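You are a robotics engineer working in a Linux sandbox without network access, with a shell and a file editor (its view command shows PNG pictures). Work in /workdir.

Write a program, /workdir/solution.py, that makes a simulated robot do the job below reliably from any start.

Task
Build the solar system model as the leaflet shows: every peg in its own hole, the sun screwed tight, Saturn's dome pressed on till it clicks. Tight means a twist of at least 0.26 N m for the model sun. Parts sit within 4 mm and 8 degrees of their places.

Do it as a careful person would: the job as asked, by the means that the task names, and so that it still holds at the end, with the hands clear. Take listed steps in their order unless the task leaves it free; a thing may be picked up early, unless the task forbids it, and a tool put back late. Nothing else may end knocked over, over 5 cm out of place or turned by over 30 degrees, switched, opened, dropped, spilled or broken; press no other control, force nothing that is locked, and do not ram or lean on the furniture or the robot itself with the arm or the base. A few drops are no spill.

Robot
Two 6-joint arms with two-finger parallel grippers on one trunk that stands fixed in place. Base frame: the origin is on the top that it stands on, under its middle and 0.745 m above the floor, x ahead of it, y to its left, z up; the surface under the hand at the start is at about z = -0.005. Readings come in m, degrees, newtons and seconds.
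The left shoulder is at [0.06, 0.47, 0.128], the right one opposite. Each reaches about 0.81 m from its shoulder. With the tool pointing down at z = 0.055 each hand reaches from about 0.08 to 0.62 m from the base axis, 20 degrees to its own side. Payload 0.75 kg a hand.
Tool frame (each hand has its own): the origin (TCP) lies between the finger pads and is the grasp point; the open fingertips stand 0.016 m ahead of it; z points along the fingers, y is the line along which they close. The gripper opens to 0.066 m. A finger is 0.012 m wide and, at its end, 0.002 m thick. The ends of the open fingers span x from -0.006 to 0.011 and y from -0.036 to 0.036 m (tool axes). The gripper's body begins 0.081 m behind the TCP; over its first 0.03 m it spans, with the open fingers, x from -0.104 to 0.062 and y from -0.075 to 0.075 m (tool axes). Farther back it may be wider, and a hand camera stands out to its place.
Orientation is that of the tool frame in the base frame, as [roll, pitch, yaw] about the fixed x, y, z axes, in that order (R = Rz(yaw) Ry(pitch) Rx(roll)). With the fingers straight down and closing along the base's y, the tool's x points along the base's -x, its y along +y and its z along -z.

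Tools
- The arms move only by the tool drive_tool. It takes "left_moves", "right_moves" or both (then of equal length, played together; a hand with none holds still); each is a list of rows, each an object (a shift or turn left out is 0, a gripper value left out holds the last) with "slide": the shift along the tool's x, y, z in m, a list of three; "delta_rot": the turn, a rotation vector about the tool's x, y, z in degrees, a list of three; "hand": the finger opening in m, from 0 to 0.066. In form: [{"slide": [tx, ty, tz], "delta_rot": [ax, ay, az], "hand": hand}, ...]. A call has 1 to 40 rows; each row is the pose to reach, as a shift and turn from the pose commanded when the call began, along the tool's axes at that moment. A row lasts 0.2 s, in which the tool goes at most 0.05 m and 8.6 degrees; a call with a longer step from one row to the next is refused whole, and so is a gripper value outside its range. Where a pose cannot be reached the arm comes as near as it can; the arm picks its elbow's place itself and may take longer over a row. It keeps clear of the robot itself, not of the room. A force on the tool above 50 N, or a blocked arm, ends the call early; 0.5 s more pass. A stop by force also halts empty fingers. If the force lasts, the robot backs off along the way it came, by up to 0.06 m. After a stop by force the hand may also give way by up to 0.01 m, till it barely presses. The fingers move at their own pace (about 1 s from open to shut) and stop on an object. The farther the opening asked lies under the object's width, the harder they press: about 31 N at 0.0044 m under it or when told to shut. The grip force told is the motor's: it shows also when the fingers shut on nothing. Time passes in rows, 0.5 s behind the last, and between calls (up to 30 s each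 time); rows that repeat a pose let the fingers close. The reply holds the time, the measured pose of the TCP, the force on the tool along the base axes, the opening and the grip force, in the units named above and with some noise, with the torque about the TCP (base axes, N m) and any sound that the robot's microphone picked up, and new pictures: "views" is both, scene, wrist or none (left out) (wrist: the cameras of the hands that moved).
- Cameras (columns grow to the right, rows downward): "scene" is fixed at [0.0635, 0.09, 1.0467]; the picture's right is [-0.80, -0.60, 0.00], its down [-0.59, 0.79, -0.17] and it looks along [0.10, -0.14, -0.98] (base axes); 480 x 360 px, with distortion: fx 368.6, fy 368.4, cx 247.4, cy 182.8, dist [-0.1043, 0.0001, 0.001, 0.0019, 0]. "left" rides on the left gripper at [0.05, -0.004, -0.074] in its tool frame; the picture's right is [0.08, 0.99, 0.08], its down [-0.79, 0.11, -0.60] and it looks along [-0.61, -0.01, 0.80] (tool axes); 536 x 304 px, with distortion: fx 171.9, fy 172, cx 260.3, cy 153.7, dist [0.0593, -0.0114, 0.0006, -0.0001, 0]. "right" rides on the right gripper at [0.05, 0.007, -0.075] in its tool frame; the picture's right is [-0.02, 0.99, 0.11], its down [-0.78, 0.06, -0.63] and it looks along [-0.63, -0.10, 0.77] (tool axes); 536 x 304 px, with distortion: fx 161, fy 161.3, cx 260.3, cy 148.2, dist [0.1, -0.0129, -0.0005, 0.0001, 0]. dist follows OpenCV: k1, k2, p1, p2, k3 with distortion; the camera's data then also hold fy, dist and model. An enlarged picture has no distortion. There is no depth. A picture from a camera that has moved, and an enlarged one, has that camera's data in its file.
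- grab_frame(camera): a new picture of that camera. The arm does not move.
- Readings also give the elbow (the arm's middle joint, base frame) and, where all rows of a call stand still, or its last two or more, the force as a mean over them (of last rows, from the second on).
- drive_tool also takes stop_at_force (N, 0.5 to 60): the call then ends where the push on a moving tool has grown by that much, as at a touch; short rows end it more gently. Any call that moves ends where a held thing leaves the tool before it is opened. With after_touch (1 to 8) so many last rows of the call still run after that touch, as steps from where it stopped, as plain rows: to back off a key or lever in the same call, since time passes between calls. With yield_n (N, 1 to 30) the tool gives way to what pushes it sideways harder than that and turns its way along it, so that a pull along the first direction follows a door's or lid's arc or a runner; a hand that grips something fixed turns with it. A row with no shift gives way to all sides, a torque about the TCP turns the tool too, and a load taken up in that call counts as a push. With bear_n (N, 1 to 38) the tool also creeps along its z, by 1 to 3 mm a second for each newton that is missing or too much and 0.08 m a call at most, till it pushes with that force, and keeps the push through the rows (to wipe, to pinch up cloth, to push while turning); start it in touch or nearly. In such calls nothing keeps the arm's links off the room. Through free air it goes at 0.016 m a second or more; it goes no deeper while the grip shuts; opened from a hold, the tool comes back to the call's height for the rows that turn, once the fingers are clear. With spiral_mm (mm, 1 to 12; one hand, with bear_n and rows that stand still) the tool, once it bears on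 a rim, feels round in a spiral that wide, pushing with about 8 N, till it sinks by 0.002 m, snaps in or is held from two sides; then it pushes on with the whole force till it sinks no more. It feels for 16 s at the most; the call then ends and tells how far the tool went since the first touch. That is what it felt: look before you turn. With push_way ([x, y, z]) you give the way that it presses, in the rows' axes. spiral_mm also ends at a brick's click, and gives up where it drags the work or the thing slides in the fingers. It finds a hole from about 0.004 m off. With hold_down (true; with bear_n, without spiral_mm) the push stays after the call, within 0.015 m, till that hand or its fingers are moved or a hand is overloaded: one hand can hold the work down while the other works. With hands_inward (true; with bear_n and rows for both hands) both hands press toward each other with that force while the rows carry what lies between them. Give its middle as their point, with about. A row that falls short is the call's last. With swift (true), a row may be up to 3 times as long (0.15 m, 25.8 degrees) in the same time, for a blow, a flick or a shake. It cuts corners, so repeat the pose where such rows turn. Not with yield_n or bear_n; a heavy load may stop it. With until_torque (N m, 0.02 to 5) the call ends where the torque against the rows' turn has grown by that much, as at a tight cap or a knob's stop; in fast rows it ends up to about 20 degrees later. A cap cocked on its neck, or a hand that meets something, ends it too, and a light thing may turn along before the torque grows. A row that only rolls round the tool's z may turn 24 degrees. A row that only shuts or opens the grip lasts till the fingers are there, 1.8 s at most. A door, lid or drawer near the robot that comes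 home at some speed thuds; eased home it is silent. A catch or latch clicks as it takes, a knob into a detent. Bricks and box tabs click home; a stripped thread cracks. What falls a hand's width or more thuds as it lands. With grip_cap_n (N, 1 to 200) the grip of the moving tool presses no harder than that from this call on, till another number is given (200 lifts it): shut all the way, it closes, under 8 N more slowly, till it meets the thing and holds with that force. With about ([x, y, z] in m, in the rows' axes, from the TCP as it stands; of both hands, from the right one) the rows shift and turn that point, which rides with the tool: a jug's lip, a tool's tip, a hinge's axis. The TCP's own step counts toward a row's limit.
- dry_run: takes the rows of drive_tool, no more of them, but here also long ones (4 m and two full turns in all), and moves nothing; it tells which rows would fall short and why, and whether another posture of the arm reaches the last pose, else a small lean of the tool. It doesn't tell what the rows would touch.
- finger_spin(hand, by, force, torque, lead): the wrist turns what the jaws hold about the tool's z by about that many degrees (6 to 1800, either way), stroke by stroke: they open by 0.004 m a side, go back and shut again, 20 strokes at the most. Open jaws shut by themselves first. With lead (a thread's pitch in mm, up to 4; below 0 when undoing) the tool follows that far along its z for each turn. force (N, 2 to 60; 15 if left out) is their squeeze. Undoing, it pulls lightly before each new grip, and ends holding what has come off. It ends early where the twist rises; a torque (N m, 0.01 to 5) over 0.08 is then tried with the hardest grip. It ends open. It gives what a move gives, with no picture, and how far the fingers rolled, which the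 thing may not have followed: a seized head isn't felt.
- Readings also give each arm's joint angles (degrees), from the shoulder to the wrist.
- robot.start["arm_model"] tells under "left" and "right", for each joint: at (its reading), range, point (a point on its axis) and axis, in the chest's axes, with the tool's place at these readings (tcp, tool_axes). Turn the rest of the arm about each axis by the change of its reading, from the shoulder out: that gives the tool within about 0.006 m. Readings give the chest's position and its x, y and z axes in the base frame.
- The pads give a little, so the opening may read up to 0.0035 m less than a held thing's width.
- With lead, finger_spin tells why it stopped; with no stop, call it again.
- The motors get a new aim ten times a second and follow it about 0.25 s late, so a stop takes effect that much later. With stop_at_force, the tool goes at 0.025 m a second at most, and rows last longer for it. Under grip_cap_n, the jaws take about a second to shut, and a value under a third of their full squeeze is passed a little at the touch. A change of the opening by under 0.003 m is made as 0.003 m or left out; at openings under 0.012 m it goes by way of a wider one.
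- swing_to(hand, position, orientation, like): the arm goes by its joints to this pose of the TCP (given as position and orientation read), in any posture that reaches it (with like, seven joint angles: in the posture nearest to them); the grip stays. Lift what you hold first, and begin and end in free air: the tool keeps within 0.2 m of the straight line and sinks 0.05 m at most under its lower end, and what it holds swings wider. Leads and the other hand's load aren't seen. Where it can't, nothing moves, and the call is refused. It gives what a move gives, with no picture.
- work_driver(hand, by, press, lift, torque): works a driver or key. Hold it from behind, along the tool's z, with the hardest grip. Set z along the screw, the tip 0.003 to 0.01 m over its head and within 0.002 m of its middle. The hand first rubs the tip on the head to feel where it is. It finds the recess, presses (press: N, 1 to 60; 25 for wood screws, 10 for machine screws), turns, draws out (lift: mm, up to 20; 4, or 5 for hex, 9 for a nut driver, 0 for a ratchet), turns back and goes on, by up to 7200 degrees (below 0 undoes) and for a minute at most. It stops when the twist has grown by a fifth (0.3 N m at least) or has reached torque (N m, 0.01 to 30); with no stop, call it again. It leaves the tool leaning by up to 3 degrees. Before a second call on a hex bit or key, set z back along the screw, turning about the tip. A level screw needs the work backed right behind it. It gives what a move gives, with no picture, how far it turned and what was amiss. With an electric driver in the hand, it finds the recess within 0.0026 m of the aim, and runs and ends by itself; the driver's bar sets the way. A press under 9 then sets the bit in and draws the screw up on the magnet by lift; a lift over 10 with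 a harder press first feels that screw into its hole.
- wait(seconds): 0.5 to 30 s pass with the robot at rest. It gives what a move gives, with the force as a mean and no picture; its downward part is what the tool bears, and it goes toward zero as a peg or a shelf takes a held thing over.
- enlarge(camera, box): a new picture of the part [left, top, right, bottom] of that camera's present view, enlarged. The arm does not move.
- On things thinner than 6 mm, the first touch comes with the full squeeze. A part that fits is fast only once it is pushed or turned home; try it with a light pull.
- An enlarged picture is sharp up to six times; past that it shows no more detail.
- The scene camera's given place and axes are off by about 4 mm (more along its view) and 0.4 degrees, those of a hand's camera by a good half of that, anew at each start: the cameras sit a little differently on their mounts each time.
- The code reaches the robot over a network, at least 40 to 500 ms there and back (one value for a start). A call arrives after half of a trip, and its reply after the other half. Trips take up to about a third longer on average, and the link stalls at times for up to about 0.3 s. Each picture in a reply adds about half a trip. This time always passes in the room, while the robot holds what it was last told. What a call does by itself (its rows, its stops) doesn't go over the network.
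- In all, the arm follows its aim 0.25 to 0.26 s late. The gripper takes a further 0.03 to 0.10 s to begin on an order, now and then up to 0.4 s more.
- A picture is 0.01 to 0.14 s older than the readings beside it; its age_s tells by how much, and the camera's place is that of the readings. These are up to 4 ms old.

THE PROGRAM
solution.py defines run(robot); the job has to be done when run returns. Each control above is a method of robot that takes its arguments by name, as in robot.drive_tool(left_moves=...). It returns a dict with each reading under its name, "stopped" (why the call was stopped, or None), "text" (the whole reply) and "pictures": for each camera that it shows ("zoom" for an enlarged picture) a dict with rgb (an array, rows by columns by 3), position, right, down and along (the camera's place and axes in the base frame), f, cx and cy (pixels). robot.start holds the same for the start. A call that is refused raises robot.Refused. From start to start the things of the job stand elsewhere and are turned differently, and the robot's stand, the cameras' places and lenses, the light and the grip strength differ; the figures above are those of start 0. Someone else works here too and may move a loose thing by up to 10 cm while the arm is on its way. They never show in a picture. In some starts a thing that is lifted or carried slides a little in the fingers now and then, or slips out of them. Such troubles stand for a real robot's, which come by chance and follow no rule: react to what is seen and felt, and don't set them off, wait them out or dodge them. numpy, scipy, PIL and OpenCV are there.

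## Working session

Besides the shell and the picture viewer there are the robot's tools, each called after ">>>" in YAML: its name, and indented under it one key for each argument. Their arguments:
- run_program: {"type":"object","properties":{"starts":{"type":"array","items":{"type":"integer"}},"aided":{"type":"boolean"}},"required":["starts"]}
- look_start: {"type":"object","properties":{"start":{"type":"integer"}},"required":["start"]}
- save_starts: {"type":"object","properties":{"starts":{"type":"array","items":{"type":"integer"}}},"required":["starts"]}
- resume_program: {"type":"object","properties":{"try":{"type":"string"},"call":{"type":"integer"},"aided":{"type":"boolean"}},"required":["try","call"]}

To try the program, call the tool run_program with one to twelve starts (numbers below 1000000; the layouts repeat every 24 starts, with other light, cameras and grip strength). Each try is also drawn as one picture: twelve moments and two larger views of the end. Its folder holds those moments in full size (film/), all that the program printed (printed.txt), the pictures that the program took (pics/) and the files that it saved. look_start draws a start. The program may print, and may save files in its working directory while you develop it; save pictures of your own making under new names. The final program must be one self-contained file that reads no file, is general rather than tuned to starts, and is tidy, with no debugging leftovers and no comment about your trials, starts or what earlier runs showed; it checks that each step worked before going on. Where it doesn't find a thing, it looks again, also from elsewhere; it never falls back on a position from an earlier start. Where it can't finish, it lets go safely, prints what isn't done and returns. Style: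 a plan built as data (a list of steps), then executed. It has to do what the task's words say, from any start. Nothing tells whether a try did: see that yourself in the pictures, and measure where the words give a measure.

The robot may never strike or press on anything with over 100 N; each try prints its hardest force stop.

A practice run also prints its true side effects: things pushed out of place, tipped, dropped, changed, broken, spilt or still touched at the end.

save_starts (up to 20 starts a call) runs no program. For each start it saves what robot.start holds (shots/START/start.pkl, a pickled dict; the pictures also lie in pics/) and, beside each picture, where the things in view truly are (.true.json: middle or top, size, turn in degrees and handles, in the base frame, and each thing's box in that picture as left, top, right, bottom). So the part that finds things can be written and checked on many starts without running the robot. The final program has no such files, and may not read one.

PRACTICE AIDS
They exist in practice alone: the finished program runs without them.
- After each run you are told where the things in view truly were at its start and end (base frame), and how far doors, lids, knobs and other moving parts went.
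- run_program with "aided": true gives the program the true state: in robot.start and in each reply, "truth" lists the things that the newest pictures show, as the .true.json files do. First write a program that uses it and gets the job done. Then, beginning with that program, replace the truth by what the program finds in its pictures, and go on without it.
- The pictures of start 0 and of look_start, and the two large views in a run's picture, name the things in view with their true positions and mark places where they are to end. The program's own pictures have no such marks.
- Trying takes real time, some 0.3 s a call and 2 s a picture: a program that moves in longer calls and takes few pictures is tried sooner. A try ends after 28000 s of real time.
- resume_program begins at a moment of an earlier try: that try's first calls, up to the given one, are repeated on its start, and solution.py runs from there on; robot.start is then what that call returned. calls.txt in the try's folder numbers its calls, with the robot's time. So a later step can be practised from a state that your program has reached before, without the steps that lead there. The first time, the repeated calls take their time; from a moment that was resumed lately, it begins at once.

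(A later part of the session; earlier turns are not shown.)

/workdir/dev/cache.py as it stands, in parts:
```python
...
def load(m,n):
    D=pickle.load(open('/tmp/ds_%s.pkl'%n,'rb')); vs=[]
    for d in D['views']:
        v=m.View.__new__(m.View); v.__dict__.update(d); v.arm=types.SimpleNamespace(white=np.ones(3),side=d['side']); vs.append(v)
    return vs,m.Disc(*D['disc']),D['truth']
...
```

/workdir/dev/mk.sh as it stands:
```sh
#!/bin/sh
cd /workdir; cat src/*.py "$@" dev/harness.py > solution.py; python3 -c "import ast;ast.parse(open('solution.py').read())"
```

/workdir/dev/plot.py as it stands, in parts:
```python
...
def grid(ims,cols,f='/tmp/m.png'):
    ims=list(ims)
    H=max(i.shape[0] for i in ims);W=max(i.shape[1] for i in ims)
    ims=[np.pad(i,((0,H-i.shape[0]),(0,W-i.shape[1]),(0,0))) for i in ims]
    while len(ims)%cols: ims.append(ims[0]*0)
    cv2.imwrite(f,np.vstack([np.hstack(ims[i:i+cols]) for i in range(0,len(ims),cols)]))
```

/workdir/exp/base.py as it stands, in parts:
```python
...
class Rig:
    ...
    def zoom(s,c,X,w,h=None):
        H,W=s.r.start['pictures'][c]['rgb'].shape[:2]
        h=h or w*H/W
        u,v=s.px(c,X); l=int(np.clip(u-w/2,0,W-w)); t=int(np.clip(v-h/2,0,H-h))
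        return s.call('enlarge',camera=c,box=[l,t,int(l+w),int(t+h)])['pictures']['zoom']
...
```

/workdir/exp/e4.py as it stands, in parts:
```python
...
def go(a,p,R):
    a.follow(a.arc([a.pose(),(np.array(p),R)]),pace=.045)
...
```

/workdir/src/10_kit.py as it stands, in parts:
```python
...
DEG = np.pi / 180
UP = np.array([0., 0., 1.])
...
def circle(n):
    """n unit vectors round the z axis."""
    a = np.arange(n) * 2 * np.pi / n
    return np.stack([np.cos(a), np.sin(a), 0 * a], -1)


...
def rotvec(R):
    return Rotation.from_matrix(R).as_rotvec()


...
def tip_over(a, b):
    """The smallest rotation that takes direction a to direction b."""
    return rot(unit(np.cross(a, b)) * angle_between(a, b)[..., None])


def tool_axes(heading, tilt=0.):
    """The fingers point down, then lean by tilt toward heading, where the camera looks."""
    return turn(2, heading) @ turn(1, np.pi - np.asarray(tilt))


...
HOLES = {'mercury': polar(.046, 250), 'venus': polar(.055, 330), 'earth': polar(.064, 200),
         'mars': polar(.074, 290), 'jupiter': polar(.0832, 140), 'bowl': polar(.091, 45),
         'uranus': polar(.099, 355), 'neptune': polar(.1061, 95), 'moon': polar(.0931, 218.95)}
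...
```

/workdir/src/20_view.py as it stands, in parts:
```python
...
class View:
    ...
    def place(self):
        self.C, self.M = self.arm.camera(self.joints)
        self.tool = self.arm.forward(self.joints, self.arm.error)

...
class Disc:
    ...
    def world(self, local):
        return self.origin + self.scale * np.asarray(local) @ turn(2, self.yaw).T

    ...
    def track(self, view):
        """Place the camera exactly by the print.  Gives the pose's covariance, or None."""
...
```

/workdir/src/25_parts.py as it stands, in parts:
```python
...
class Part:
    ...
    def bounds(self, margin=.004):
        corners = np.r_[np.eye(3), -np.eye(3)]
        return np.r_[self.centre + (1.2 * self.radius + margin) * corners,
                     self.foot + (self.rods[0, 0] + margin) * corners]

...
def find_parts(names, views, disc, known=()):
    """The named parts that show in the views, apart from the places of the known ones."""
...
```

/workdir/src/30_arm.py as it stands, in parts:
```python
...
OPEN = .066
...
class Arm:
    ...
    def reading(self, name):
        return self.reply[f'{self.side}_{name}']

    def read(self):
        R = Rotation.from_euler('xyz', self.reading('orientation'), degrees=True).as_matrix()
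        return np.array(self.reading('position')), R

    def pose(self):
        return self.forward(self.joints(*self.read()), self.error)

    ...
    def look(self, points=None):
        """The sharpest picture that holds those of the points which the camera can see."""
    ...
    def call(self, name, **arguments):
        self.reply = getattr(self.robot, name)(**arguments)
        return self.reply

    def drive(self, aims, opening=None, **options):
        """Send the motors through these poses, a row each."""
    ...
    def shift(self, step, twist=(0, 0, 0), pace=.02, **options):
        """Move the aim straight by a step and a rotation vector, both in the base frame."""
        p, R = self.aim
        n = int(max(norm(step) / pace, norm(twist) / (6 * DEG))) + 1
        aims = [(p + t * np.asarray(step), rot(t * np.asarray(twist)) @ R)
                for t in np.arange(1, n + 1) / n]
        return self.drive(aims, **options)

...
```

View /tmp/m.png

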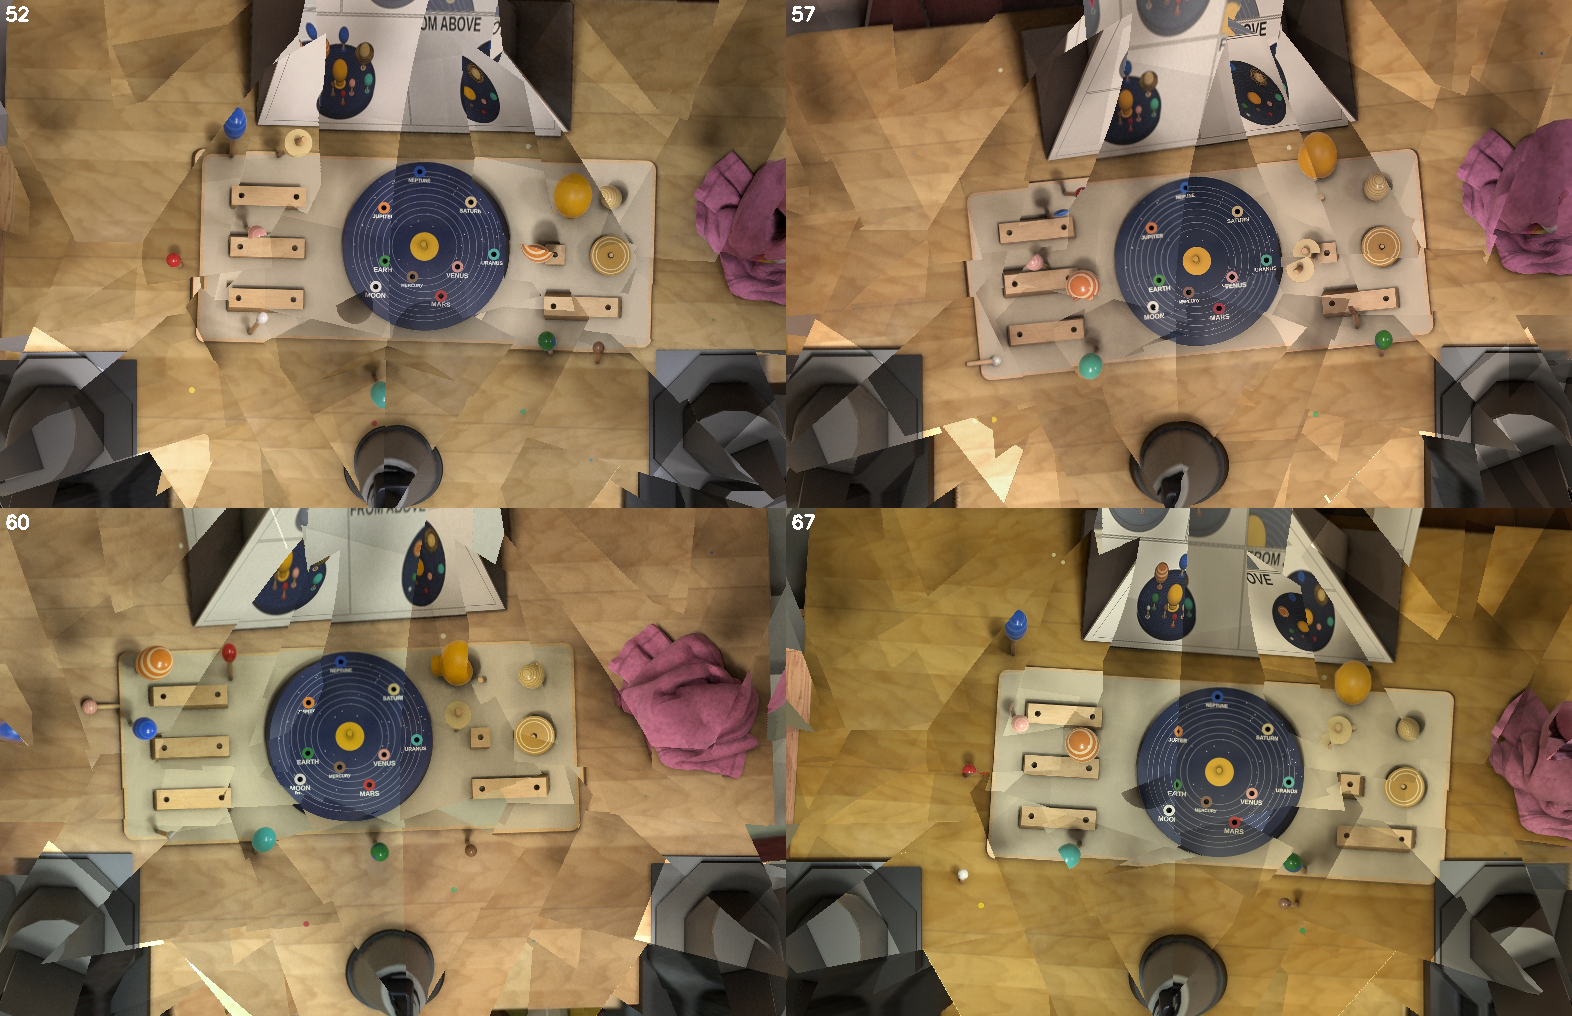

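```bash
cd /workdir && cat > dev/harness.py <<'E'


# ---- development harness (not part of the final program)
import pickle as _pk, time as _time, traceback as _tb, os as _os, sys as _sys
np.set_printoptions(precision=4, suppress=True, linewidth=200)
class Rec:
    def __init__(s, robot):
        s.r = robot; s.start = robot.start; s.Refused = robot.Refused; s.truth = {}; s.n = 0; s.old = None; s.z = 0
        if robot.start.get('time_s', 1) > 0:
            _sys.path.insert(0, '/workdir/dev'); import replay
            run, n = open('/workdir/dev/resume.txt').read().split()
            s.old = replay.Replay('/workdir/runs/' + run); s.upto = int(n); s.start = s.old.start; s.old.Refused = s.Refused
        s.log = [('start', {}, s.strip(s.start))]; s.tr(s.start); s.t = 0; s.w0 = _time.time()
        s.out = open('dbg.txt', 'w')
    def tr(s, r):
        for t in r.get('truth') or []: s.truth[t['name'].split()[-1]] = t
    def strip(s, r):
        r = dict(r); r['pictures'] = {k: {a: b for a, b in v.items() if a != 'rgb'} for k, v in r.get('pictures', {}).items()}; return r
    def __getattr__(s, name):
        if name.startswith('__'): raise AttributeError(name)
        def f(**kw):
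            try: r = getattr(s.old if s.old and s.n < s.upto else s.r, name)(**kw)
            except s.Refused as e:
                s.n += 1; s.log.append((name, kw, {'refused': str(e)})); dbg('REFUSED', name, e); raise
            s.n += 1; s.z += name == 'enlarge'; s.log.append((name, kw, s.strip(r))); s.tr(r); s.t = r.get('time_s', s.t)
            if name != 'enlarge':
                x = [l for l in r['text'].split('\n') if l and not l.startswith(('time_s', 'left_', 'right_', 'chest', 'left joints allow', 'right joints allow'))]
                if x or r['stopped']: dbg('   >>', name, r['stopped'], '|', ' | '.join(x))
            return r
        return f
REC = None
def dbg(*a):
    if REC is None: return print(*a)
    print(f'[{REC.n} z{REC.z} {REC.t:.0f}s w{_time.time()-REC.w0:.0f}]', *a, file=REC.out, flush=True)
def mm(x): return np.round(np.asarray(x) * 1000, 1)
_main = run
def run(robot):
    global REC
    REC = Rec(robot)
    try: _main(REC)
    except BaseException:
        dbg(_tb.format_exc()); print('CRASH', _tb.format_exc()[-400:])
    finally:
        dbg('end'); _pk.dump(REC.log, open('log.pkl', 'wb'))
E
cat > dev/replay.py <<'E'
import pickle,glob,cv2,numpy as np,sys,types
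np.set_printoptions(precision=4,suppress=True,linewidth=200)
def load_src(extra=()):
    m=types.ModuleType('sol'); sys.modules['sol']=m; m.dbg=print; m.mm=lambda x:np.round(np.asarray(x)*1000,1)
    for f in sorted(glob.glob('/workdir/src/*.py'))+list(extra): exec(compile(open(f).read(),f,'exec'),m.__dict__)
    return m
class End(BaseException): pass
def zooms(run): return sorted(glob.glob(run+'/pics/*zoom.png'),key=lambda f:int(f.split('/')[-1].split('_')[0]))
def load_log(run):
    log=pickle.load(open(run+'/log.pkl','rb'))
    new=[l[2]['pictures']['zoom'] for l in log if l[0]=='enlarge' and 'refused' not in l[2] and 'file' not in l[2]['pictures']['zoom']]
    for p,f in zip(new[::-1],zooms(run)[::-1]): p['file']=f
    for c,p in log[0][2]['pictures'].items(): p.setdefault('file',f'{run}/pics/000_{c}.png')
    return log
def rgb(p): return cv2.imread(p['file'])[:,:,::-1].copy()
class Replay:
    class Refused(Exception): pass
    def __init__(s,run,stop=10**9):
        s.log=load_log(run); s.i=0; s.stop=stop; s.truth={}
        s.start=s.log[0][2]; s.tr(s.start)
        for c,p in s.start['pictures'].items(): p['rgb']=rgb(p)
    def tr(s,r):
        for t in r.get('truth') or []: s.truth[t['name'].split()[-1]]=t
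    def __getattr__(s,name):
        if name.startswith('__'): raise AttributeError(name)
        def f(**kw):
            s.i+=1
            if s.i>=len(s.log) or s.i>s.stop or s.log[s.i][0]!=name: raise End(s.i,name)
            r=s.log[s.i][2]
            if 'refused' in r: raise s.Refused(r['refused'])
            s.tr(r)
            if name=='enlarge':
                p=r['pictures']['zoom']; r=dict(r); r['pictures']={'zoom':dict(p,rgb=rgb(p))}
            return r
        return f
E
cat > exp/e5.py <<'E'
_survey=run
def run(robot):
    _survey(robot)
    arms=robot.cal.arms; disc=robot.cal.disc; L,Rt=arms
    for a in arms: a.white=np.ones(3)
    for v in robot.views: v.place()
    parts=find_parts(['mars','neptune','venus'],robot.views,disc)
    dbg({k:p.centre for k,p in parts.items()})
    experiment(robot,L,Rt,disc,parts)
GRIP=np.array([.003,0,.006])
def at(a,local=GRIP):
    p,R=a.pose(); return p+R@local
def settle(a,goal,R=None,local=GRIP,tol=.0008,ztol=.002,n=8,log=False):
    for i in range(n):
        e=goal-at(a,local); tw=np.zeros(3) if R is None else rotvec(R@a.pose()[1].T)
        if log: dbg('settle',mm(e),(tw/DEG).round(1))
        if norm(e[:2])<tol and abs(e[2])<ztol: return
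        a.shift(e,tw)
def watch(a,disc):
    sg=1 if a.side=='left' else -1
    go(a,[disc.origin[0]-.03,disc.origin[1]+sg*.36,.13],tool_axes(-sg*80*DEG,10*DEG))
def held(a,b,part,label=''):
    vs=[a.look(part.bounds(.008)),b.look(part.bounds(.008))]
    p,R=a.pose()
    for k in ([0],[0,1]):
        q=part.at(part.centre,part.axis).fit([vs[i] for i in k],(.004,.002,.001,.0006))
        dbg(label,'held',k,mm(R.T@(q.centre-p)),'axis',(R.T@q.axis/DEG)[:2].round(1),'foot',mm(R.T@(q.foot-p)),'match',round(q.match,2))
    return R.T@(q.centre-p),R.T@q.axis
def st(a,label,tip=None,hole=None):
    dbg(label,'F',a.reading('ft_force'),'grip',a.reading('grip_width'),a.reading('gripper_force'),'aim-read',mm(a.aim[0]-a.read()[0]),'' if tip is None else ('tip',mm(at(a,tip)-hole)))
def pick(a,part,R,force=200):
    a.opening=OPEN
    go(a,part.centre+.10*UP-R@GRIP,R); a.drive([a.aim],opening=min(OPEN,2*part.radius+.025))
    settle(a,part.centre+(.025+part.radius)*UP,R,tol=.002,ztol=.004)
    c=part.centre; part.fit([a.look(part.bounds(.008))],slack=.01); dbg('relook',mm(part.centre-c),part.match)
    settle(a,part.centre,R,log=True)
    c=part.centre; part.fit([a.look(part.bounds(.008))],slack=.01); dbg('relook',mm(part.centre-c),part.match)
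    settle(a,part.centre,R,log=True)
    p,Rr=a.pose(); lc,la=Rr.T@(part.centre-p),Rr.T@part.axis; dbg('before',mm(lc),la/DEG)
    a.drive([a.aim],opening=0,grip_cap_n=force); a.drive([a.aim]*2); st(a,'closed'); a.opening=2*part.radius
    a.shift(.08*UP); st(a,'lifted')
    return lc,la
def now(a,part,lc,la):
    p,R=a.pose(); return part.at(p+R@lc,R@la)
E
cat > exp/x1.py <<'E'
def experiment(robot,a,b,disc,parts):
    watch(b,disc)
    for name,off in (('mars',0),('neptune',.0015)):
        part=parts[name]; R=tool_axes(-60*DEG) if name=='mars' else tool_axes(-150*DEG)
        lc,la=pick(a,part,R)
        hole=disc.world(HOLES[name])
        go(a,hole+(.07+part.length)*UP-R@lc,R)
        lc,la=held(a,b,now(a,part,lc,la)); tip=lc-part.length*la
        R=tip_over(R@la,UP)@R
        settle(a,hole+.012*UP,R,tip)
        v=a.look(hole+.045*circle(8)); C,M=v.C,v.M; cov=disc.track(v)
        if cov is not None:
            h2=C+M@v.M.T@(hole-v.C); dbg('hole shift',mm(h2-hole)); hole=h2
        lc,la=held(a,b,now(a,part,lc,la)); tip=lc-part.length*la
        settle(a,hole+[off,0,.004],None,tip,tol=.0004,ztol=.0015,n=12,log=True)
        held(a,b,now(a,part,lc,la))
        for i in range(8):
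            a.shift(-.004*UP,pace=.002); st(a,'down',tip,hole)
            if a.aim[0][2]-a.read()[0][2]<-.003 and at(a,tip)[2]>hole[2]-.003: break
        held(a,b,now(a,part,lc,la))
        if at(a,tip)[2]>hole[2]-.004:
            a.drive([a.aim]*3,bear_n=6,spiral_mm=4); st(a,'spiral',tip,hole); held(a,b,now(a,part,lc,la))
        a.drive([a.aim],opening=2*part.radius+.015); st(a,'open',tip,hole)
        q=now(a,part,lc,la); a.shift(.1*UP); b.look(q.bounds(.01)); dbg(robot.truth[name],robot.truth['disc'])
E
echo "009_start52 186" > dev/resume.txt; dev/mk.sh exp/e4.py exp/e5.py exp/x1.py
```

```text
(no output)
```

>>> resume_program:
  try: "009_start52"
  call: 186
  aided: true

```text
start 52: the program ran to its end; ended at 301 s after 108 calls; force stops 0; side effects: none; picture: runs/010_start52/film.png
truly, at the start (base frame, m): model venus middle [0.343, 0.201, 0.031], turned -51.0 degrees; model earth middle [0.173, -0.219, 0.026], turned 177.0 degrees; model mars middle [0.296, 0.3, 0.024], turned -174.0 degrees; model jupiter middle [0.307, -0.209, 0.039], turned 28.0 degrees; saturn bowl middle [0.449, 0.154, 0.033], turned -48.0 degrees; model uranus middle [0.129, 0.024, 0.029], turned -75.0 degrees; model neptune middle [0.455, 0.224, 0.034], turned 54.0 degrees; model moon middle [0.203, 0.197, 0.028], turned 173.0 degrees; saturn ring middle [0.303, -0.303, 0.017], turned 73.0 degrees; model sun middle [0.372, -0.25, 0.033], turned 160.0 degrees; saturn dome middle [0.384, -0.306, 0.027], turned -92.0 degrees; orbit disc middle [0.316, -0.045, 0.019], turned -92.0 degrees; cream work board middle [0.316, -0.045, 0.01], turned -92.0 degrees; pink t-shirt middle [0.332, -0.521, 0.03], its own corners (two of the hem, then the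 upper outer ends) [[0.334, -0.6, -0.001], [0.328, -0.527, -0.001], [0.432, -0.474, -0.001], [0.253, -0.573, -0.001]], the middle of its top edge [0.357, -0.438, 0.003], 20% lying open; solar system leaflet middle [0.586, -0.029, 0.131], turned -92.0 degrees
truly, at the end (base frame, m): model venus middle [0.343, 0.201, 0.031], turned -51.0 degrees; model earth middle [0.173, -0.219, 0.026], turned 177.0 degrees; model mars middle [0.248, -0.064, 0.035], turned -172.0 degrees; model jupiter middle [0.307, -0.209, 0.039], turned 28.0 degrees; saturn bowl middle [0.449, 0.154, 0.033], turned -48.0 degrees; model uranus middle [0.129, 0.024, 0.029], turned -75.0 degrees; model neptune middle [0.368, -0.046, 0.033], turned -119.0 degrees; model moon middle [0.203, 0.197, 0.028], turned 173.0 degrees; saturn ring middle [0.303, -0.303, 0.017], turned 73.0 degrees; model sun middle [0.372, -0.25, 0.033], turned 160.0 degrees; saturn dome middle [0.384, -0.306, 0.027], turned -92.0 degrees; orbit disc middle [0.315, -0.043, 0.019], turned -93.0 degrees; cream work board middle [0.316, -0.045, 0.01], turned -92.0 degrees; pink t-shirt middle [0.332, -0.521, 0.03], its own corners (two of the hem, then the upper outer ends) [[0.334, -0.6, -0.001], [0.328, -0.527, -0.001], [0.432, -0.474, -0.001], [0.253, -0.573, -0.001]], the middle of its top edge [0.357, -0.438, 0.003], 20% lying open; solar system leaflet middle [0.586, -0.029, 0.131], turned -92.0 degrees
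```

```bash
cd /workdir && sed -n '22,200p' runs/010_start52/dbg.txt | cut -c1-230; head -3 runs/010_start52/calls.txt; tail -1 runs/010_start52/calls.txt; ls runs/010_start52/pics | wc -l
```

```text
[158 z138 130s w3] right 6 pred err [-0.7  0.4  0.5] [-0.05 -0.06 -0.07] 0.9566
[167 z146 137s w3] right 7 pred err [ 0.4  0.2 -0.7] [0.02 0.03 0.  ] 0.9565
[176 z154 144s w3] right 8 pred err [-0.3  0.4  0.3] [-0.06 -0.03 -0.03] 0.9566
[185 z162 151s w3] right 9 pred err [ 0.1 -0.3 -0.1] [0.07 0.05 0.01] 0.9567
[186 z162 159s w3] [ 0.3134 -0.0443  0.0223] -91.46512747285861 0.22960102072336788 {'name': 'orbit disc', 'centre': [0.316, -0.045, 0.019], 'size': [0.23, 0.23, 0.031], 'yaw': -92.0, 'tilt': 0, 'foot_top_z': [0.004, 0.034]}
[186 z162 159s w8] {'venus': array([0.3393, 0.2023, 0.0475]), 'neptune': array([0.4509, 0.2254, 0.0493]), 'mars': array([0.2916, 0.3006, 0.0404])}
[192 z163 176s w19] relook [ 0.1 -0.9 -0.5] 0.7529411764705882
[192 z163 176s w19] settle [  0.6  -1.1 -33.2] [-0.5  0.1 -0.6]
[193 z163 178s w20] settle [-1.  -0.5 -2.9] [-0.1  0.6 -0.4]
[194 z163 179s w21] settle [0.1 0.1 0.4] [0.1 0.2 0.1]
[195 z164 179s w21] relook [ 0.  -0.2 -0.1] 0.7526881720430108
[195 z164 179s w21] settle [ 0.1 -0.2  0.3] [0.1 0.2 0.1]
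[195 z164 179s w21] before [2.8 0.  5.7] [  0.0646   0.1281 -57.2956]
[197 z164 182s w24] closed F [0.6, -1.7, 4.4] grip 0.0159 32.9 aim-read [17.1 10.6 -6.1] 
[198 z164 184s w26] lifted F [-0.4, -0.5, -3.5] grip 0.0157 33.2 aim-read [21.4  6.   3.7] 
[201 z166 187s w31]  held [0] [3.5 0.3 4.3] axis [0.1 0.6] foot [ 3.4 -0.1 48. ] match 0.78
[201 z166 187s w31]  held [0, 1] [3.5 0.3 4.3] axis [0.1 0.5] foot [ 3.4 -0.1 48. ] match 0.72
[210 z167 197s w42] hole shift [-0.3  0.4  0.3]
[212 z169 197s w43]  held [0] [2.7 0.  3.1] axis [-0.7  0.5] foot [ 3.2 -0.4 46.8] match 0.76
[212 z169 197s w43]  held [0, 1] [2.5 0.  3.3] axis [-0.6  0.5] foot [ 3.  -0.3 47.1] match 0.66
[212 z169 197s w43] settle [-1.6  1.2 -9.6] [0. 0. 0.]
[213 z169 199s w45] settle [-1.7  1.  -1.1] [0. 0. 0.]
[214 z169 200s w46] settle [-1.  -0.5 -0.9] [0. 0. 0.]
[215 z169 201s w47] settle [ 0.5 -0.5 -0.7] [0. 0. 0.]
[216 z169 202s w49] settle [ 0.5 -0.5 -0.7] [0. 0. 0.]
[217 z169 203s w50] settle [ 0.5 -0.5 -0.7] [0. 0. 0.]
[218 z169 204s w51] settle [ 0.2  0.6 -3. ] [0. 0. 0.]
[219 z169 205s w52] settle [-0.5  2.3 -3. ] [0. 0. 0.]
[220 z169 206s w53] settle [ 0.8 -0.8  6.9] [0. 0. 0.]
[221 z169 207s w55] settle [ 1.3 -2.4  1.6] [0. 0. 0.]
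[222 z169 208s w56] settle [ -0.5   2.9 -13. ] [0. 0. 0.]
[223 z169 209s w57] settle [-0.1  1.7  5.3] [0. 0. 0.]
[226 z171 210s w62]  held [0] [3.6 0.3 1.8] axis [3.5 1.4] foot [ 0.9 -0.8 45.4] match 0.67
[226 z171 210s w62]  held [0, 1] [3.5 0.3 1.9] axis [3.8 1.4] foot [ 0.7 -0.8 45.5] match 0.6
[227 z171 213s w65] down F [4.7, -13.8, 2.3] grip 0.0145 32.7 aim-read [37.4  3.6  4.7] ('tip', array([-0.9,  0.7, -2.4]))
[228 z171 214s w69] down F [4.3, -12.8, 4.5] grip 0.0145 33.0 aim-read [37.3  3.9  0.7] ('tip', array([-0.8,  0.3, -2.4]))
[229 z171 215s w73] down F [2.6, -8.7, 6.0] grip 0.0151 32.9 aim-read [36.7  4.6 -3.3] ('tip', array([-0.1, -0.7, -2.5]))
[231 z173 215s w76]  held [0] [ 3.5 -0.1  1.3] axis [1.1 0.7] foot [ 2.6 -0.6 45. ] match 0.68
[231 z173 215s w76]  held [0, 1] [ 3.4 -0.1  1.5] axis [2.1 0.7] foot [ 1.8 -0.7 45.2] match 0.59
[232 z173 222s w94]    >> drive_tool stopped in row 3 (left hand): it sank and bears again, or is held from two sides; the commanded pose is now the measured one | the left tool went since the first touch: [-0.0017, 0.0056, -0.007
[232 z173 222s w94] spiral F [-2.3, 8.3, -1.6] grip 0.0148 32.6 aim-read [0. 0. 0.] ('tip', array([ -1.5,   3.7, -10.1]))
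[234 z175 222s w96]  held [0] [ 3.6 -0.2  1. ] axis [1.6 0.7] foot [ 2.4 -0.7 44.7] match 0.61
[234 z175 222s w96]  held [0, 1] [ 3.5 -0.2  1.3] axis [1.7 0.7] foot [ 2.2 -0.7 44.9] match 0.57
[235 z175 224s w99] open F [-2.0, 6.1, -1.8] grip 0.0328 0.0 aim-read [ 0.2 -0.6 -0.1] ('tip', array([ -1.8,   4.5, -10. ]))
[237 z176 226s w102] {'name': 'model mars', 'centre': [0.248, -0.064, 0.035], 'size': [0.018, 0.018, 0.053], 'yaw': -171.0, 'tilt': 0, 'foot_top_z': [0.009, 0.061]} {'name': 'orbit disc', 'centre': [0.315, -0.043, 0.019], 'size': 
[243 z177 234s w109] relook [-1.2 -0.6 -1.8] 0.7285714285714285
[243 z177 234s w109] settle [ -0.9  -2.1 -37.1] [-0.3 -0.2 -0.3]
[244 z177 236s w110] settle [-0.   2.  -3.2] [-0.1  0.4  0.1]
[245 z177 237s w111] settle [ 0.2  2.1 -0.1] [-0.   0.2  0.1]
[246 z177 238s w111] settle [2.  2.8 1.5] [ 0.2 -0.3  0.3]
[247 z177 239s w112] settle [0.9 0.7 1.8] [ 0.  -0.3  0.2]
[248 z177 240s w113] settle [ 0.  -0.2  1.6] [ 0.  -0.1  0. ]
[249 z178 240s w113] relook [0.2 0.4 1.4] 0.7160493827160493
[249 z178 240s w113] settle [0.2 0.2 3. ] [ 0.  -0.1  0. ]
[250 z178 242s w114] settle [-0.1 -1.1  3.2] [-0.2 -0.1 -0.1]
[251 z178 243s w115] settle [ 0.5 -2.1  3.1] [-0.6 -0.3 -0.2]
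[252 z178 244s w115] settle [ 0.8 -0.7  3.2] [-0.2 -0.3 -0.3]
[253 z178 245s w116] settle [ 1.9 -0.9  3.2] [-0.3 -0.6 -0.2]
[254 z178 246s w117] settle [0.2 0.1 0.5] [ 0.1 -0.2  0. ]
[254 z178 246s w117] before [ 3.2 -0.   5.5] [ -0.0054   0.0669 -57.2957]
[256 z178 248s w121] closed F [0.4, -2.1, -0.5] grip 0.0258 33.0 aim-read [ 5.9  0.6 11.8] 
[257 z178 250s w123] lifted F [-0.2, 0.0, -3.7] grip 0.0258 32.8 aim-read [ 3.7  0.3 14.1] 
[260 z180 252s w126]  held [0] [ 3.5 -0.1  6. ] axis [ 0.1 -0.1] foot [ 3.5 -0.  52.6] match 0.74
[260 z180 252s w126]  held [0, 1] [ 3.6 -0.   6. ] axis [-1.7 -0. ] foot [ 5.  -0.  52.5] match 0.62
[261 z180 254s w127]    >> drive_tool None | left hand out of reach, approached as far as the arm can: row 1 (row 1: the arm is stretched; short by 0.015 m and 0.0 degrees)
[262 z180 255s w128]    >> drive_tool None | left hand out of reach, approached as far as the arm can: row 1 (row 1: the arm is stretched; short by 0.015 m and 0.0 degrees)
[263 z180 256s w129]    >> drive_tool None | left hand out of reach, approached as far as the arm can: row 1 (row 1: the arm is stretched; short by 0.013 m and 0.0 degrees)
[264 z180 257s w130]    >> drive_tool None | left hand out of reach, approached as far as the arm can: row 1 (row 1: the arm is stretched; short by 0.013 m and 0.0 degrees)
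[265 z180 258s w131]    >> drive_tool None | left hand out of reach, approached as far as the arm can: row 1 (row 1: the arm is stretched; short by 0.019 m and 0.0 degrees)
[266 z180 259s w132]    >> drive_tool None | left hand out of reach, approached as far as the arm can: row 1 (row 1: the arm is stretched; short by 0.018 m and 0.0 degrees)
[267 z180 260s w133]    >> drive_tool None | left hand out of reach, approached as far as the arm can: row 1 (row 1: the arm is stretched; short by 0.018 m and 0.0 degrees)
[268 z180 262s w134]    >> drive_tool None | left hand out of reach, approached as far as the arm can: row 1 (row 1: the arm is stretched; short by 0.018 m and 0.0 degrees)
[269 z181 262s w134] hole shift [-0.7  0.9 -0.2]
[271 z183 262s w136]  held [0] [ 3.3 -0.1  6.1] axis [0.1 0. ] foot [ 3.2 -0.1 52.7] match 0.74
[271 z183 262s w136]  held [0, 1] [ 3.5 -0.1  5.9] axis [-1.2  0. ] foot [ 4.4 -0.1 52.5] match 0.64
[271 z183 262s w136] settle [ 28.3 -36.5 -38.8] [0. 0. 0.]
[272 z183 264s w137]    >> drive_tool None | left hand out of reach, approached as far as the arm can: row 1 (row 1: the arm is stretched; short by 0.014 m and 0.0 degrees)
[272 z183 264s w137] settle [ 28.2 -36.5 -37.3] [0. 0. 0.]
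[273 z183 265s w137]    >> drive_tool None | left hand out of reach, approached as far as the arm can: row 1 (row 1: the arm is stretched; short by 0.02 m and 0.0 degrees)
[273 z183 265s w137] settle [ 28.2 -36.7 -37. ] [0. 0. 0.]
[274 z183 266s w138]    >> drive_tool None | left hand out of reach, approached as far as the arm can: row 1 (row 1: the arm is stretched; short by 0.018 m and 0.0 degrees)
[274 z183 266s w138] settle [ 27.3 -35.2 -35. ] [0. 0. 0.]
[275 z183 267s w139]    >> drive_tool None | left hand out of reach, approached as far as the arm can: row 1 (row 1: the arm is stretched; short by 0.017 m and 0.0 degrees)
[275 z183 267s w139] settle [ 27.3 -34.8 -34.3] [0. 0. 0.]
[276 z183 268s w140]    >> drive_tool None | left hand out of reach, approached as far as the arm can: row 1 (row 1: the arm is stretched; short by 0.019 m and 0.0 degrees)
[276 z183 268s w140] settle [ 26.9 -34.2 -33.3] [0. 0. 0.]
[277 z183 269s w141]    >> drive_tool None | left hand out of reach, approached as far as the arm can: row 1 (row 1: the arm is stretched; short by 0.016 m and 0.0 degrees)
[277 z183 269s w141] settle [ 26.3 -33.8 -32.3] [0. 0. 0.]
[278 z183 270s w142]    >> drive_tool None | left hand out of reach, approached as far as the arm can: row 1 (row 1: the arm is stretched; short by 0.015 m and 0.0 degrees)
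[278 z183 270s w142] settle [ 25.8 -32.8 -29.6] [0. 0. 0.]
[279 z183 271s w142]    >> drive_tool None | left hand out of reach, approached as far as the arm can: row 1 (row 1: the arm is stretched; short by 0.016 m and 0.0 degrees)
[279 z183 271s w142] settle [ 25.7 -32.5 -28.6] [0. 0. 0.]
[280 z183 272s w143]    >> drive_tool None | left hand out of reach, approached as far as the arm can: row 1 (row 1: the arm is stretched; short by 0.017 m and 0.0 degrees)
[280 z183 272s w143] settle [ 25.5 -32.  -26.7] [0. 0. 0.]
[281 z183 273s w144]    >> drive_tool None | left hand out of reach, approached as far as the arm can: row 1 (row 1: the arm is stretched; short by 0.017 m and 0.0 degrees)
[281 z183 273s w144] settle [ 25.5 -32.  -26.7] [0. 0. 0.]
[282 z183 274s w145]    >> drive_tool None | left hand out of reach, approached as far as the arm can: row 1 (row 1: the arm is stretched; short by 0.014 m and 0.0 degrees)
[282 z183 274s w145] settle [ 24.9 -31.8 -25. ] [0. 0. 0.]
[283 z183 275s w146]    >> drive_tool None | left hand out of reach, approached as far as the arm can: row 1 (row 1: the arm is stretched; short by 0.015 m and 0.0 degrees)
[285 z185 275s w147]  held [0] [ 2.9 -0.   6.1] axis [-2.6 -0. ] foot [ 5.   0.  52.7] match 0.67
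[285 z185 275s w147]  held [0, 1] [ 3. -0.  6.] axis [-1.4  0. ] foot [ 4.2 -0.  52.5] match 0.67
[286 z185 277s w149] down F [-1.4, 1.0, 1.4] grip 0.0258 33.4 aim-read [ 534.4 -716.2 -657.2] ('tip', array([-22.4,  29.9,  25.6]))
[288 z187 277s w150]  held [0] [ 3.4 -0.2  5.7] axis [-0.9  0. ] foot [ 4.2 -0.2 52.3] match 0.75
[288 z187 277s w150]  held [0, 1] [ 3.5 -0.2  5.6] axis [-0.9  0. ] foot [ 4.3 -0.2 52.2] match 0.66
[289 z187 297s w189]    >> drive_tool None | the left tool went since the first touch: [-0.0018, 0.0015, -0.0052]
[289 z187 297s w189] spiral F [-3.5, 5.2, 5.2] grip 0.0244 33.2 aim-read [0. 0. 0.] ('tip', array([-21.3,  28.4,  -5.4]))
[291 z189 297s w191]  held [0] [ 3.3 -0.4  0.5] axis [-0.6 -2.2] foot [ 3.7  1.4 47. ] match 0.8
[291 z189 297s w191]  held [0, 1] [ 3.3 -0.4  0.5] axis [-0.7 -2.3] foot [ 3.9  1.4 47. ] match 0.65
[292 z189 299s w193] open F [1.2, -1.8, 1.0] grip 0.0423 0.1 aim-read [ 1.2 -2.   3.2] ('tip', array([-22.9,  30.9,  -8.5]))
[293 z189 301s w195]    >> drive_tool None | left hand out of reach, approached as far as the arm can: row 4 (row 4: the arm is stretched; short by 0.018 m and 0.0 degrees)
[294 z190 301s w195] {'name': 'model neptune', 'centre': [0.368, -0.046, 0.033], 'size': [0.028, 0.028, 0.061], 'yaw': -119.0, 'tilt': 77, 'foot_top_z': [0.007, 0.059]} {'name': 'orbit disc', 'centre': [0.315, -0.043, 0.019], 'siz
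[294 z190 301s w195] end
1 2.9 s drive_tool
2 4.7 s drive_tool
3 5.0 s enlarge
294 301.1 s enlarge
56
```

View /workdir/runs/010_start52/film.png

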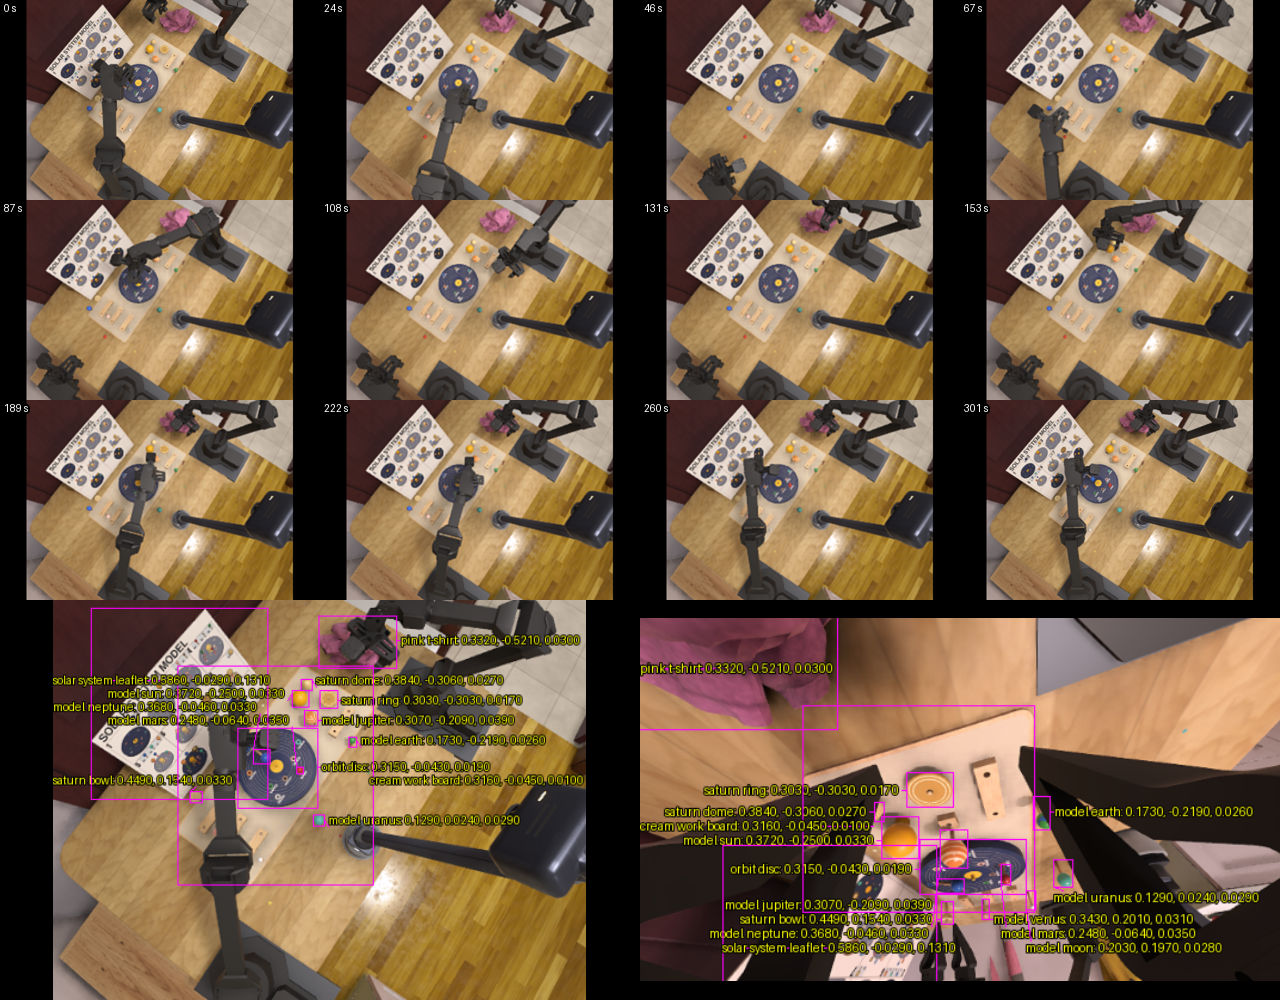

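```bash
cd /workdir && cat > dev/z.py <<'E'
import sys; sys.path.insert(0,'/workdir/dev')
from replay import *; import plot
# usage: z.py run scale cols call...   (call numbers; a-b ranges allowed)
log=load_log(glob.glob('/workdir/runs/'+sys.argv[1]+'*')[0]); sc=float(sys.argv[2]); ims=[]
for a in sys.argv[4:]:
    lo,_,hi=a.partition('-')
    for i in range(int(lo),min(int(hi or lo)+1,len(log))):
        if log[i][0]=='enlarge':
            im=cv2.resize(rgb(log[i][2]['pictures']['zoom'])[:,:,::-1],None,fx=sc,fy=sc,interpolation=cv2.INTER_AREA if sc<1 else cv2.INTER_CUBIC); cv2.putText(im,str(i),(3,14),0,.5,(255,255,255),1); ims.append(im)
plot.grid(ims,int(sys.argv[3]))
E
python3 dev/z.py 010 .75 4 192-212 230-237 243-260
```

```text
(no output)
```

View /tmp/m.png

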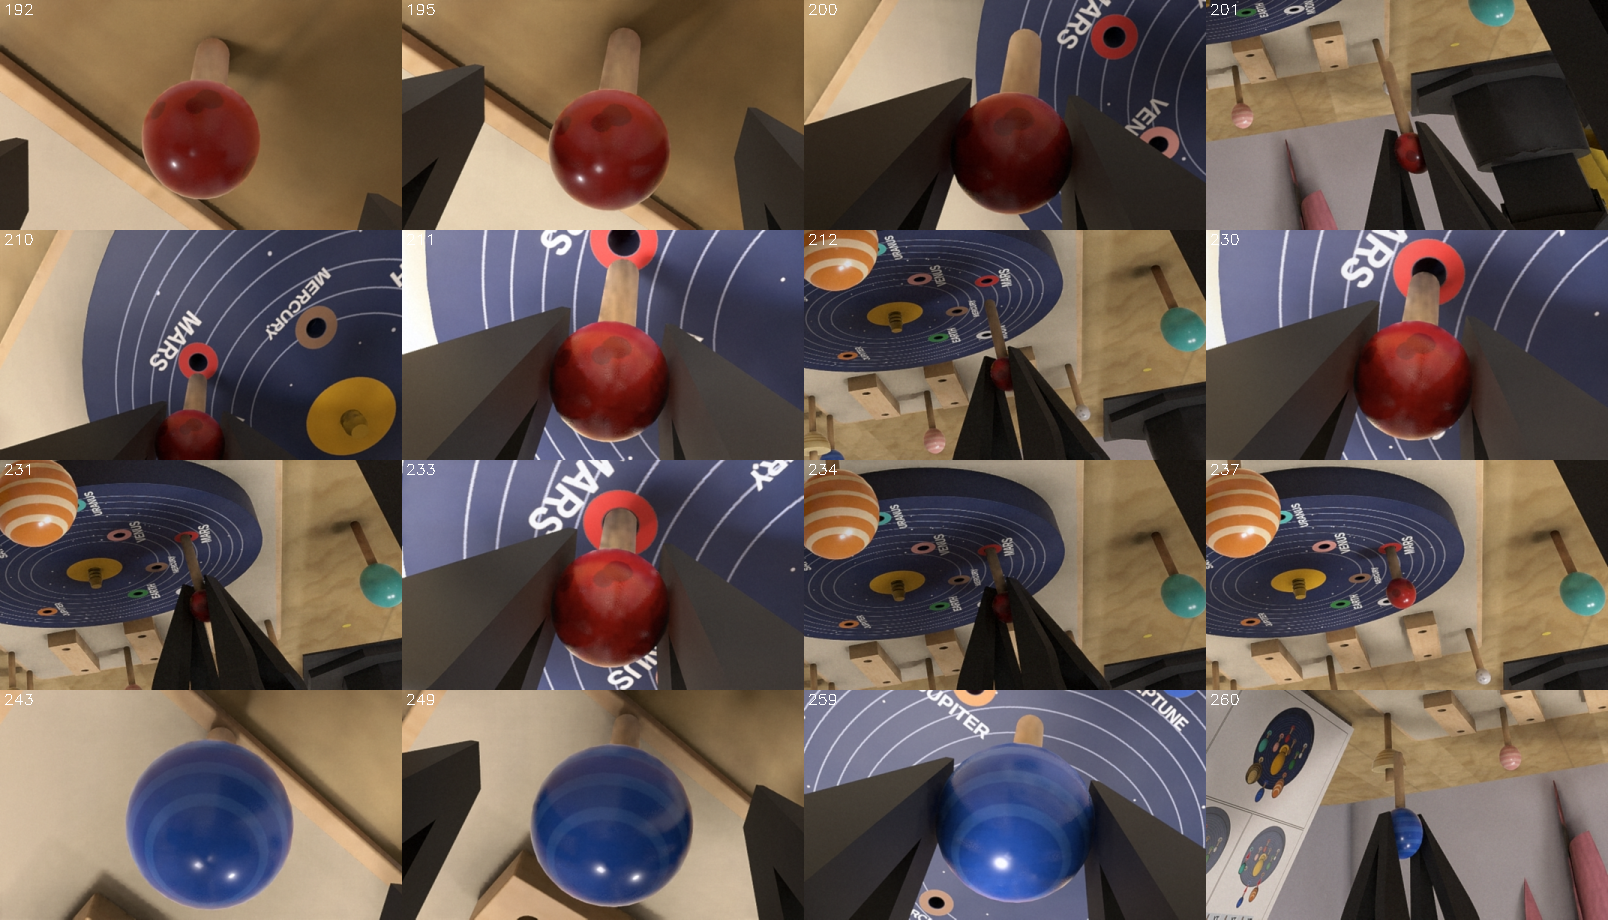

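```bash
cd /workdir && sed -i 's/^GRIP=.*/GRIP=np.array([.0,0,.004])/' exp/e5.py && cat >> exp/e5.py <<'E'
def sync(a):
    a.call('swing_to',hand=a.side,position=a.reading('position'),orientation=a.reading('orientation'),**{}) if 0 else None
    aim=a.read(); a.call('swing_to',hand=a.side,position=a.reading('position'),orientation=a.reading('orientation')); a.aim=aim
def relocate(a,disc,pts):
    v=a.look(pts); C,M=v.C,v.M
    if disc.track(v) is None: dbg('no track'); return
    D=M@v.M.T; o=C+D@(disc.origin-v.C); dbg('disc shift',mm(o-disc.origin),(rotvec(D)/DEG).round(2)); disc.origin=o; disc.yaw+=rotvec(D)[2]
def tq(a,label): dbg(label,'T',a.reading('wrist_torque'),'F',a.reading('ft_force'),'z',mm(at(a)),'roll',a.reading('joint angles')[-1],'grip',a.reading('grip_width'))
def tr(robot,*names): dbg([(n,robot.truth[n]['centre'],robot.truth[n]['yaw'],robot.truth[n]['tilt'],robot.truth[n]['foot_top_z']) for n in names])
E
sed -i "s/find_parts(\['mars','neptune','venus'\]/find_parts(NAMES/" exp/e5.py
cat > exp/x2.py <<'E'
NAMES=['sun']
def experiment(robot,b,a,disc,parts):
    sync(a); sync(b); watch(b,disc)
    part=parts['sun']; R=tool_axes(30*DEG)
    lc,la=pick(a,part,R)
    go(a,disc.origin+(.07+part.length)*UP-R@lc,R)
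    lc,la=held(a,b,now(a,part,lc,la)); tip=lc-part.length*la
    relocate(a,disc,disc.world(.115*circle(12)))
    hole=disc.world([0,0,.012])
    settle(a,hole+.008*UP,R,tip,log=True)
    held(a,b,now(a,part,lc,la))
    for i in range(7):
        a.shift(-.004*UP,pace=.002); st(a,'down',tip,hole)
    held(a,b,now(a,part,lc,la)); tr(robot,'sun','disc')
    a.drive([a.aim]*3,bear_n=6,spiral_mm=3); st(a,'spiral',tip,hole); held(a,b,now(a,part,lc,la)); tr(robot,'sun','disc')
    for i in range(3):
        a.call('finger_spin',hand=a.side,by=360,force=20,torque=.32,lead=2); tq(a,'spin'); b.look(disc.world(.08*circle(8))+[0,0,.03]); tr(robot,'sun','disc')
E
dev/mk.sh exp/e4.py exp/e5.py exp/x2.py
```

```text
(no output)
```

>>> resume_program:
  try: "009_start52"
  call: 186
  aided: true

```text
start 52: the program ran to its end; ended at 412 s after 45 calls; force stops 0; side effects: planets base is still touched; picture: runs/011_start52/film.png
truly, at the start (base frame, m): model venus middle [0.343, 0.201, 0.031], turned -51.0 degrees; model earth middle [0.173, -0.219, 0.026], turned 177.0 degrees; model mars middle [0.296, 0.3, 0.024], turned -174.0 degrees; model jupiter middle [0.307, -0.209, 0.039], turned 28.0 degrees; saturn bowl middle [0.449, 0.154, 0.033], turned -48.0 degrees; model uranus middle [0.129, 0.024, 0.029], turned -75.0 degrees; model neptune middle [0.455, 0.224, 0.034], turned 54.0 degrees; model moon middle [0.203, 0.197, 0.028], turned 173.0 degrees; saturn ring middle [0.303, -0.303, 0.017], turned 73.0 degrees; model sun middle [0.372, -0.25, 0.033], turned 160.0 degrees; saturn dome middle [0.384, -0.306, 0.027], turned -92.0 degrees; orbit disc middle [0.316, -0.045, 0.019], turned -92.0 degrees; cream work board middle [0.316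, -0.045, 0.01], turned -92.0 degrees; pink t-shirt middle [0.332, -0.521, 0.03], its own corners (two of the hem, then the upper outer ends) [[0.334, -0.6, -0.001], [0.328, -0.527, -0.001], [0.432, -0.474, -0.001], [0.253, -0.573, -0.001]], the middle of its top edge [0.357, -0.438, 0.003], 20% lying open; solar system leaflet middle [0.586, -0.029, 0.131], turned -92.0 degrees
truly, at the end (base frame, m): model mercury middle [0.161, -0.286, 0.023], turned 160.0 degrees; model venus middle [0.343, 0.201, 0.031], turned -51.0 degrees; model earth middle [0.173, -0.219, 0.026], turned 177.0 degrees; model mars middle [0.296, 0.3, 0.024], turned -174.0 degrees; model jupiter middle [0.307, -0.209, 0.039], turned 28.0 degrees; saturn bowl middle [0.449, 0.154, 0.033], turned -48.0 degrees; model uranus middle [0.129, 0.024, 0.029], turned -75.0 degrees; model neptune middle [0.455, 0.224, 0.034], turned 54.0 degrees; saturn ring middle [0.303, -0.304, 0.017], turned 73.0 degrees; model sun middle [0.333, -0.058, 0.059], turned 40.0 degrees; saturn dome middle [0.385, -0.306, 0.027], turned -92.0 degrees; orbit disc middle [0.333, -0.058, 0.019], turned -89.0 degrees; cream work board middle [0.316, -0.045, 0.01], turned -92.0 degrees; solar system leaflet middle [0.586, -0.029, 0.131], turned -92.0 degrees
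```

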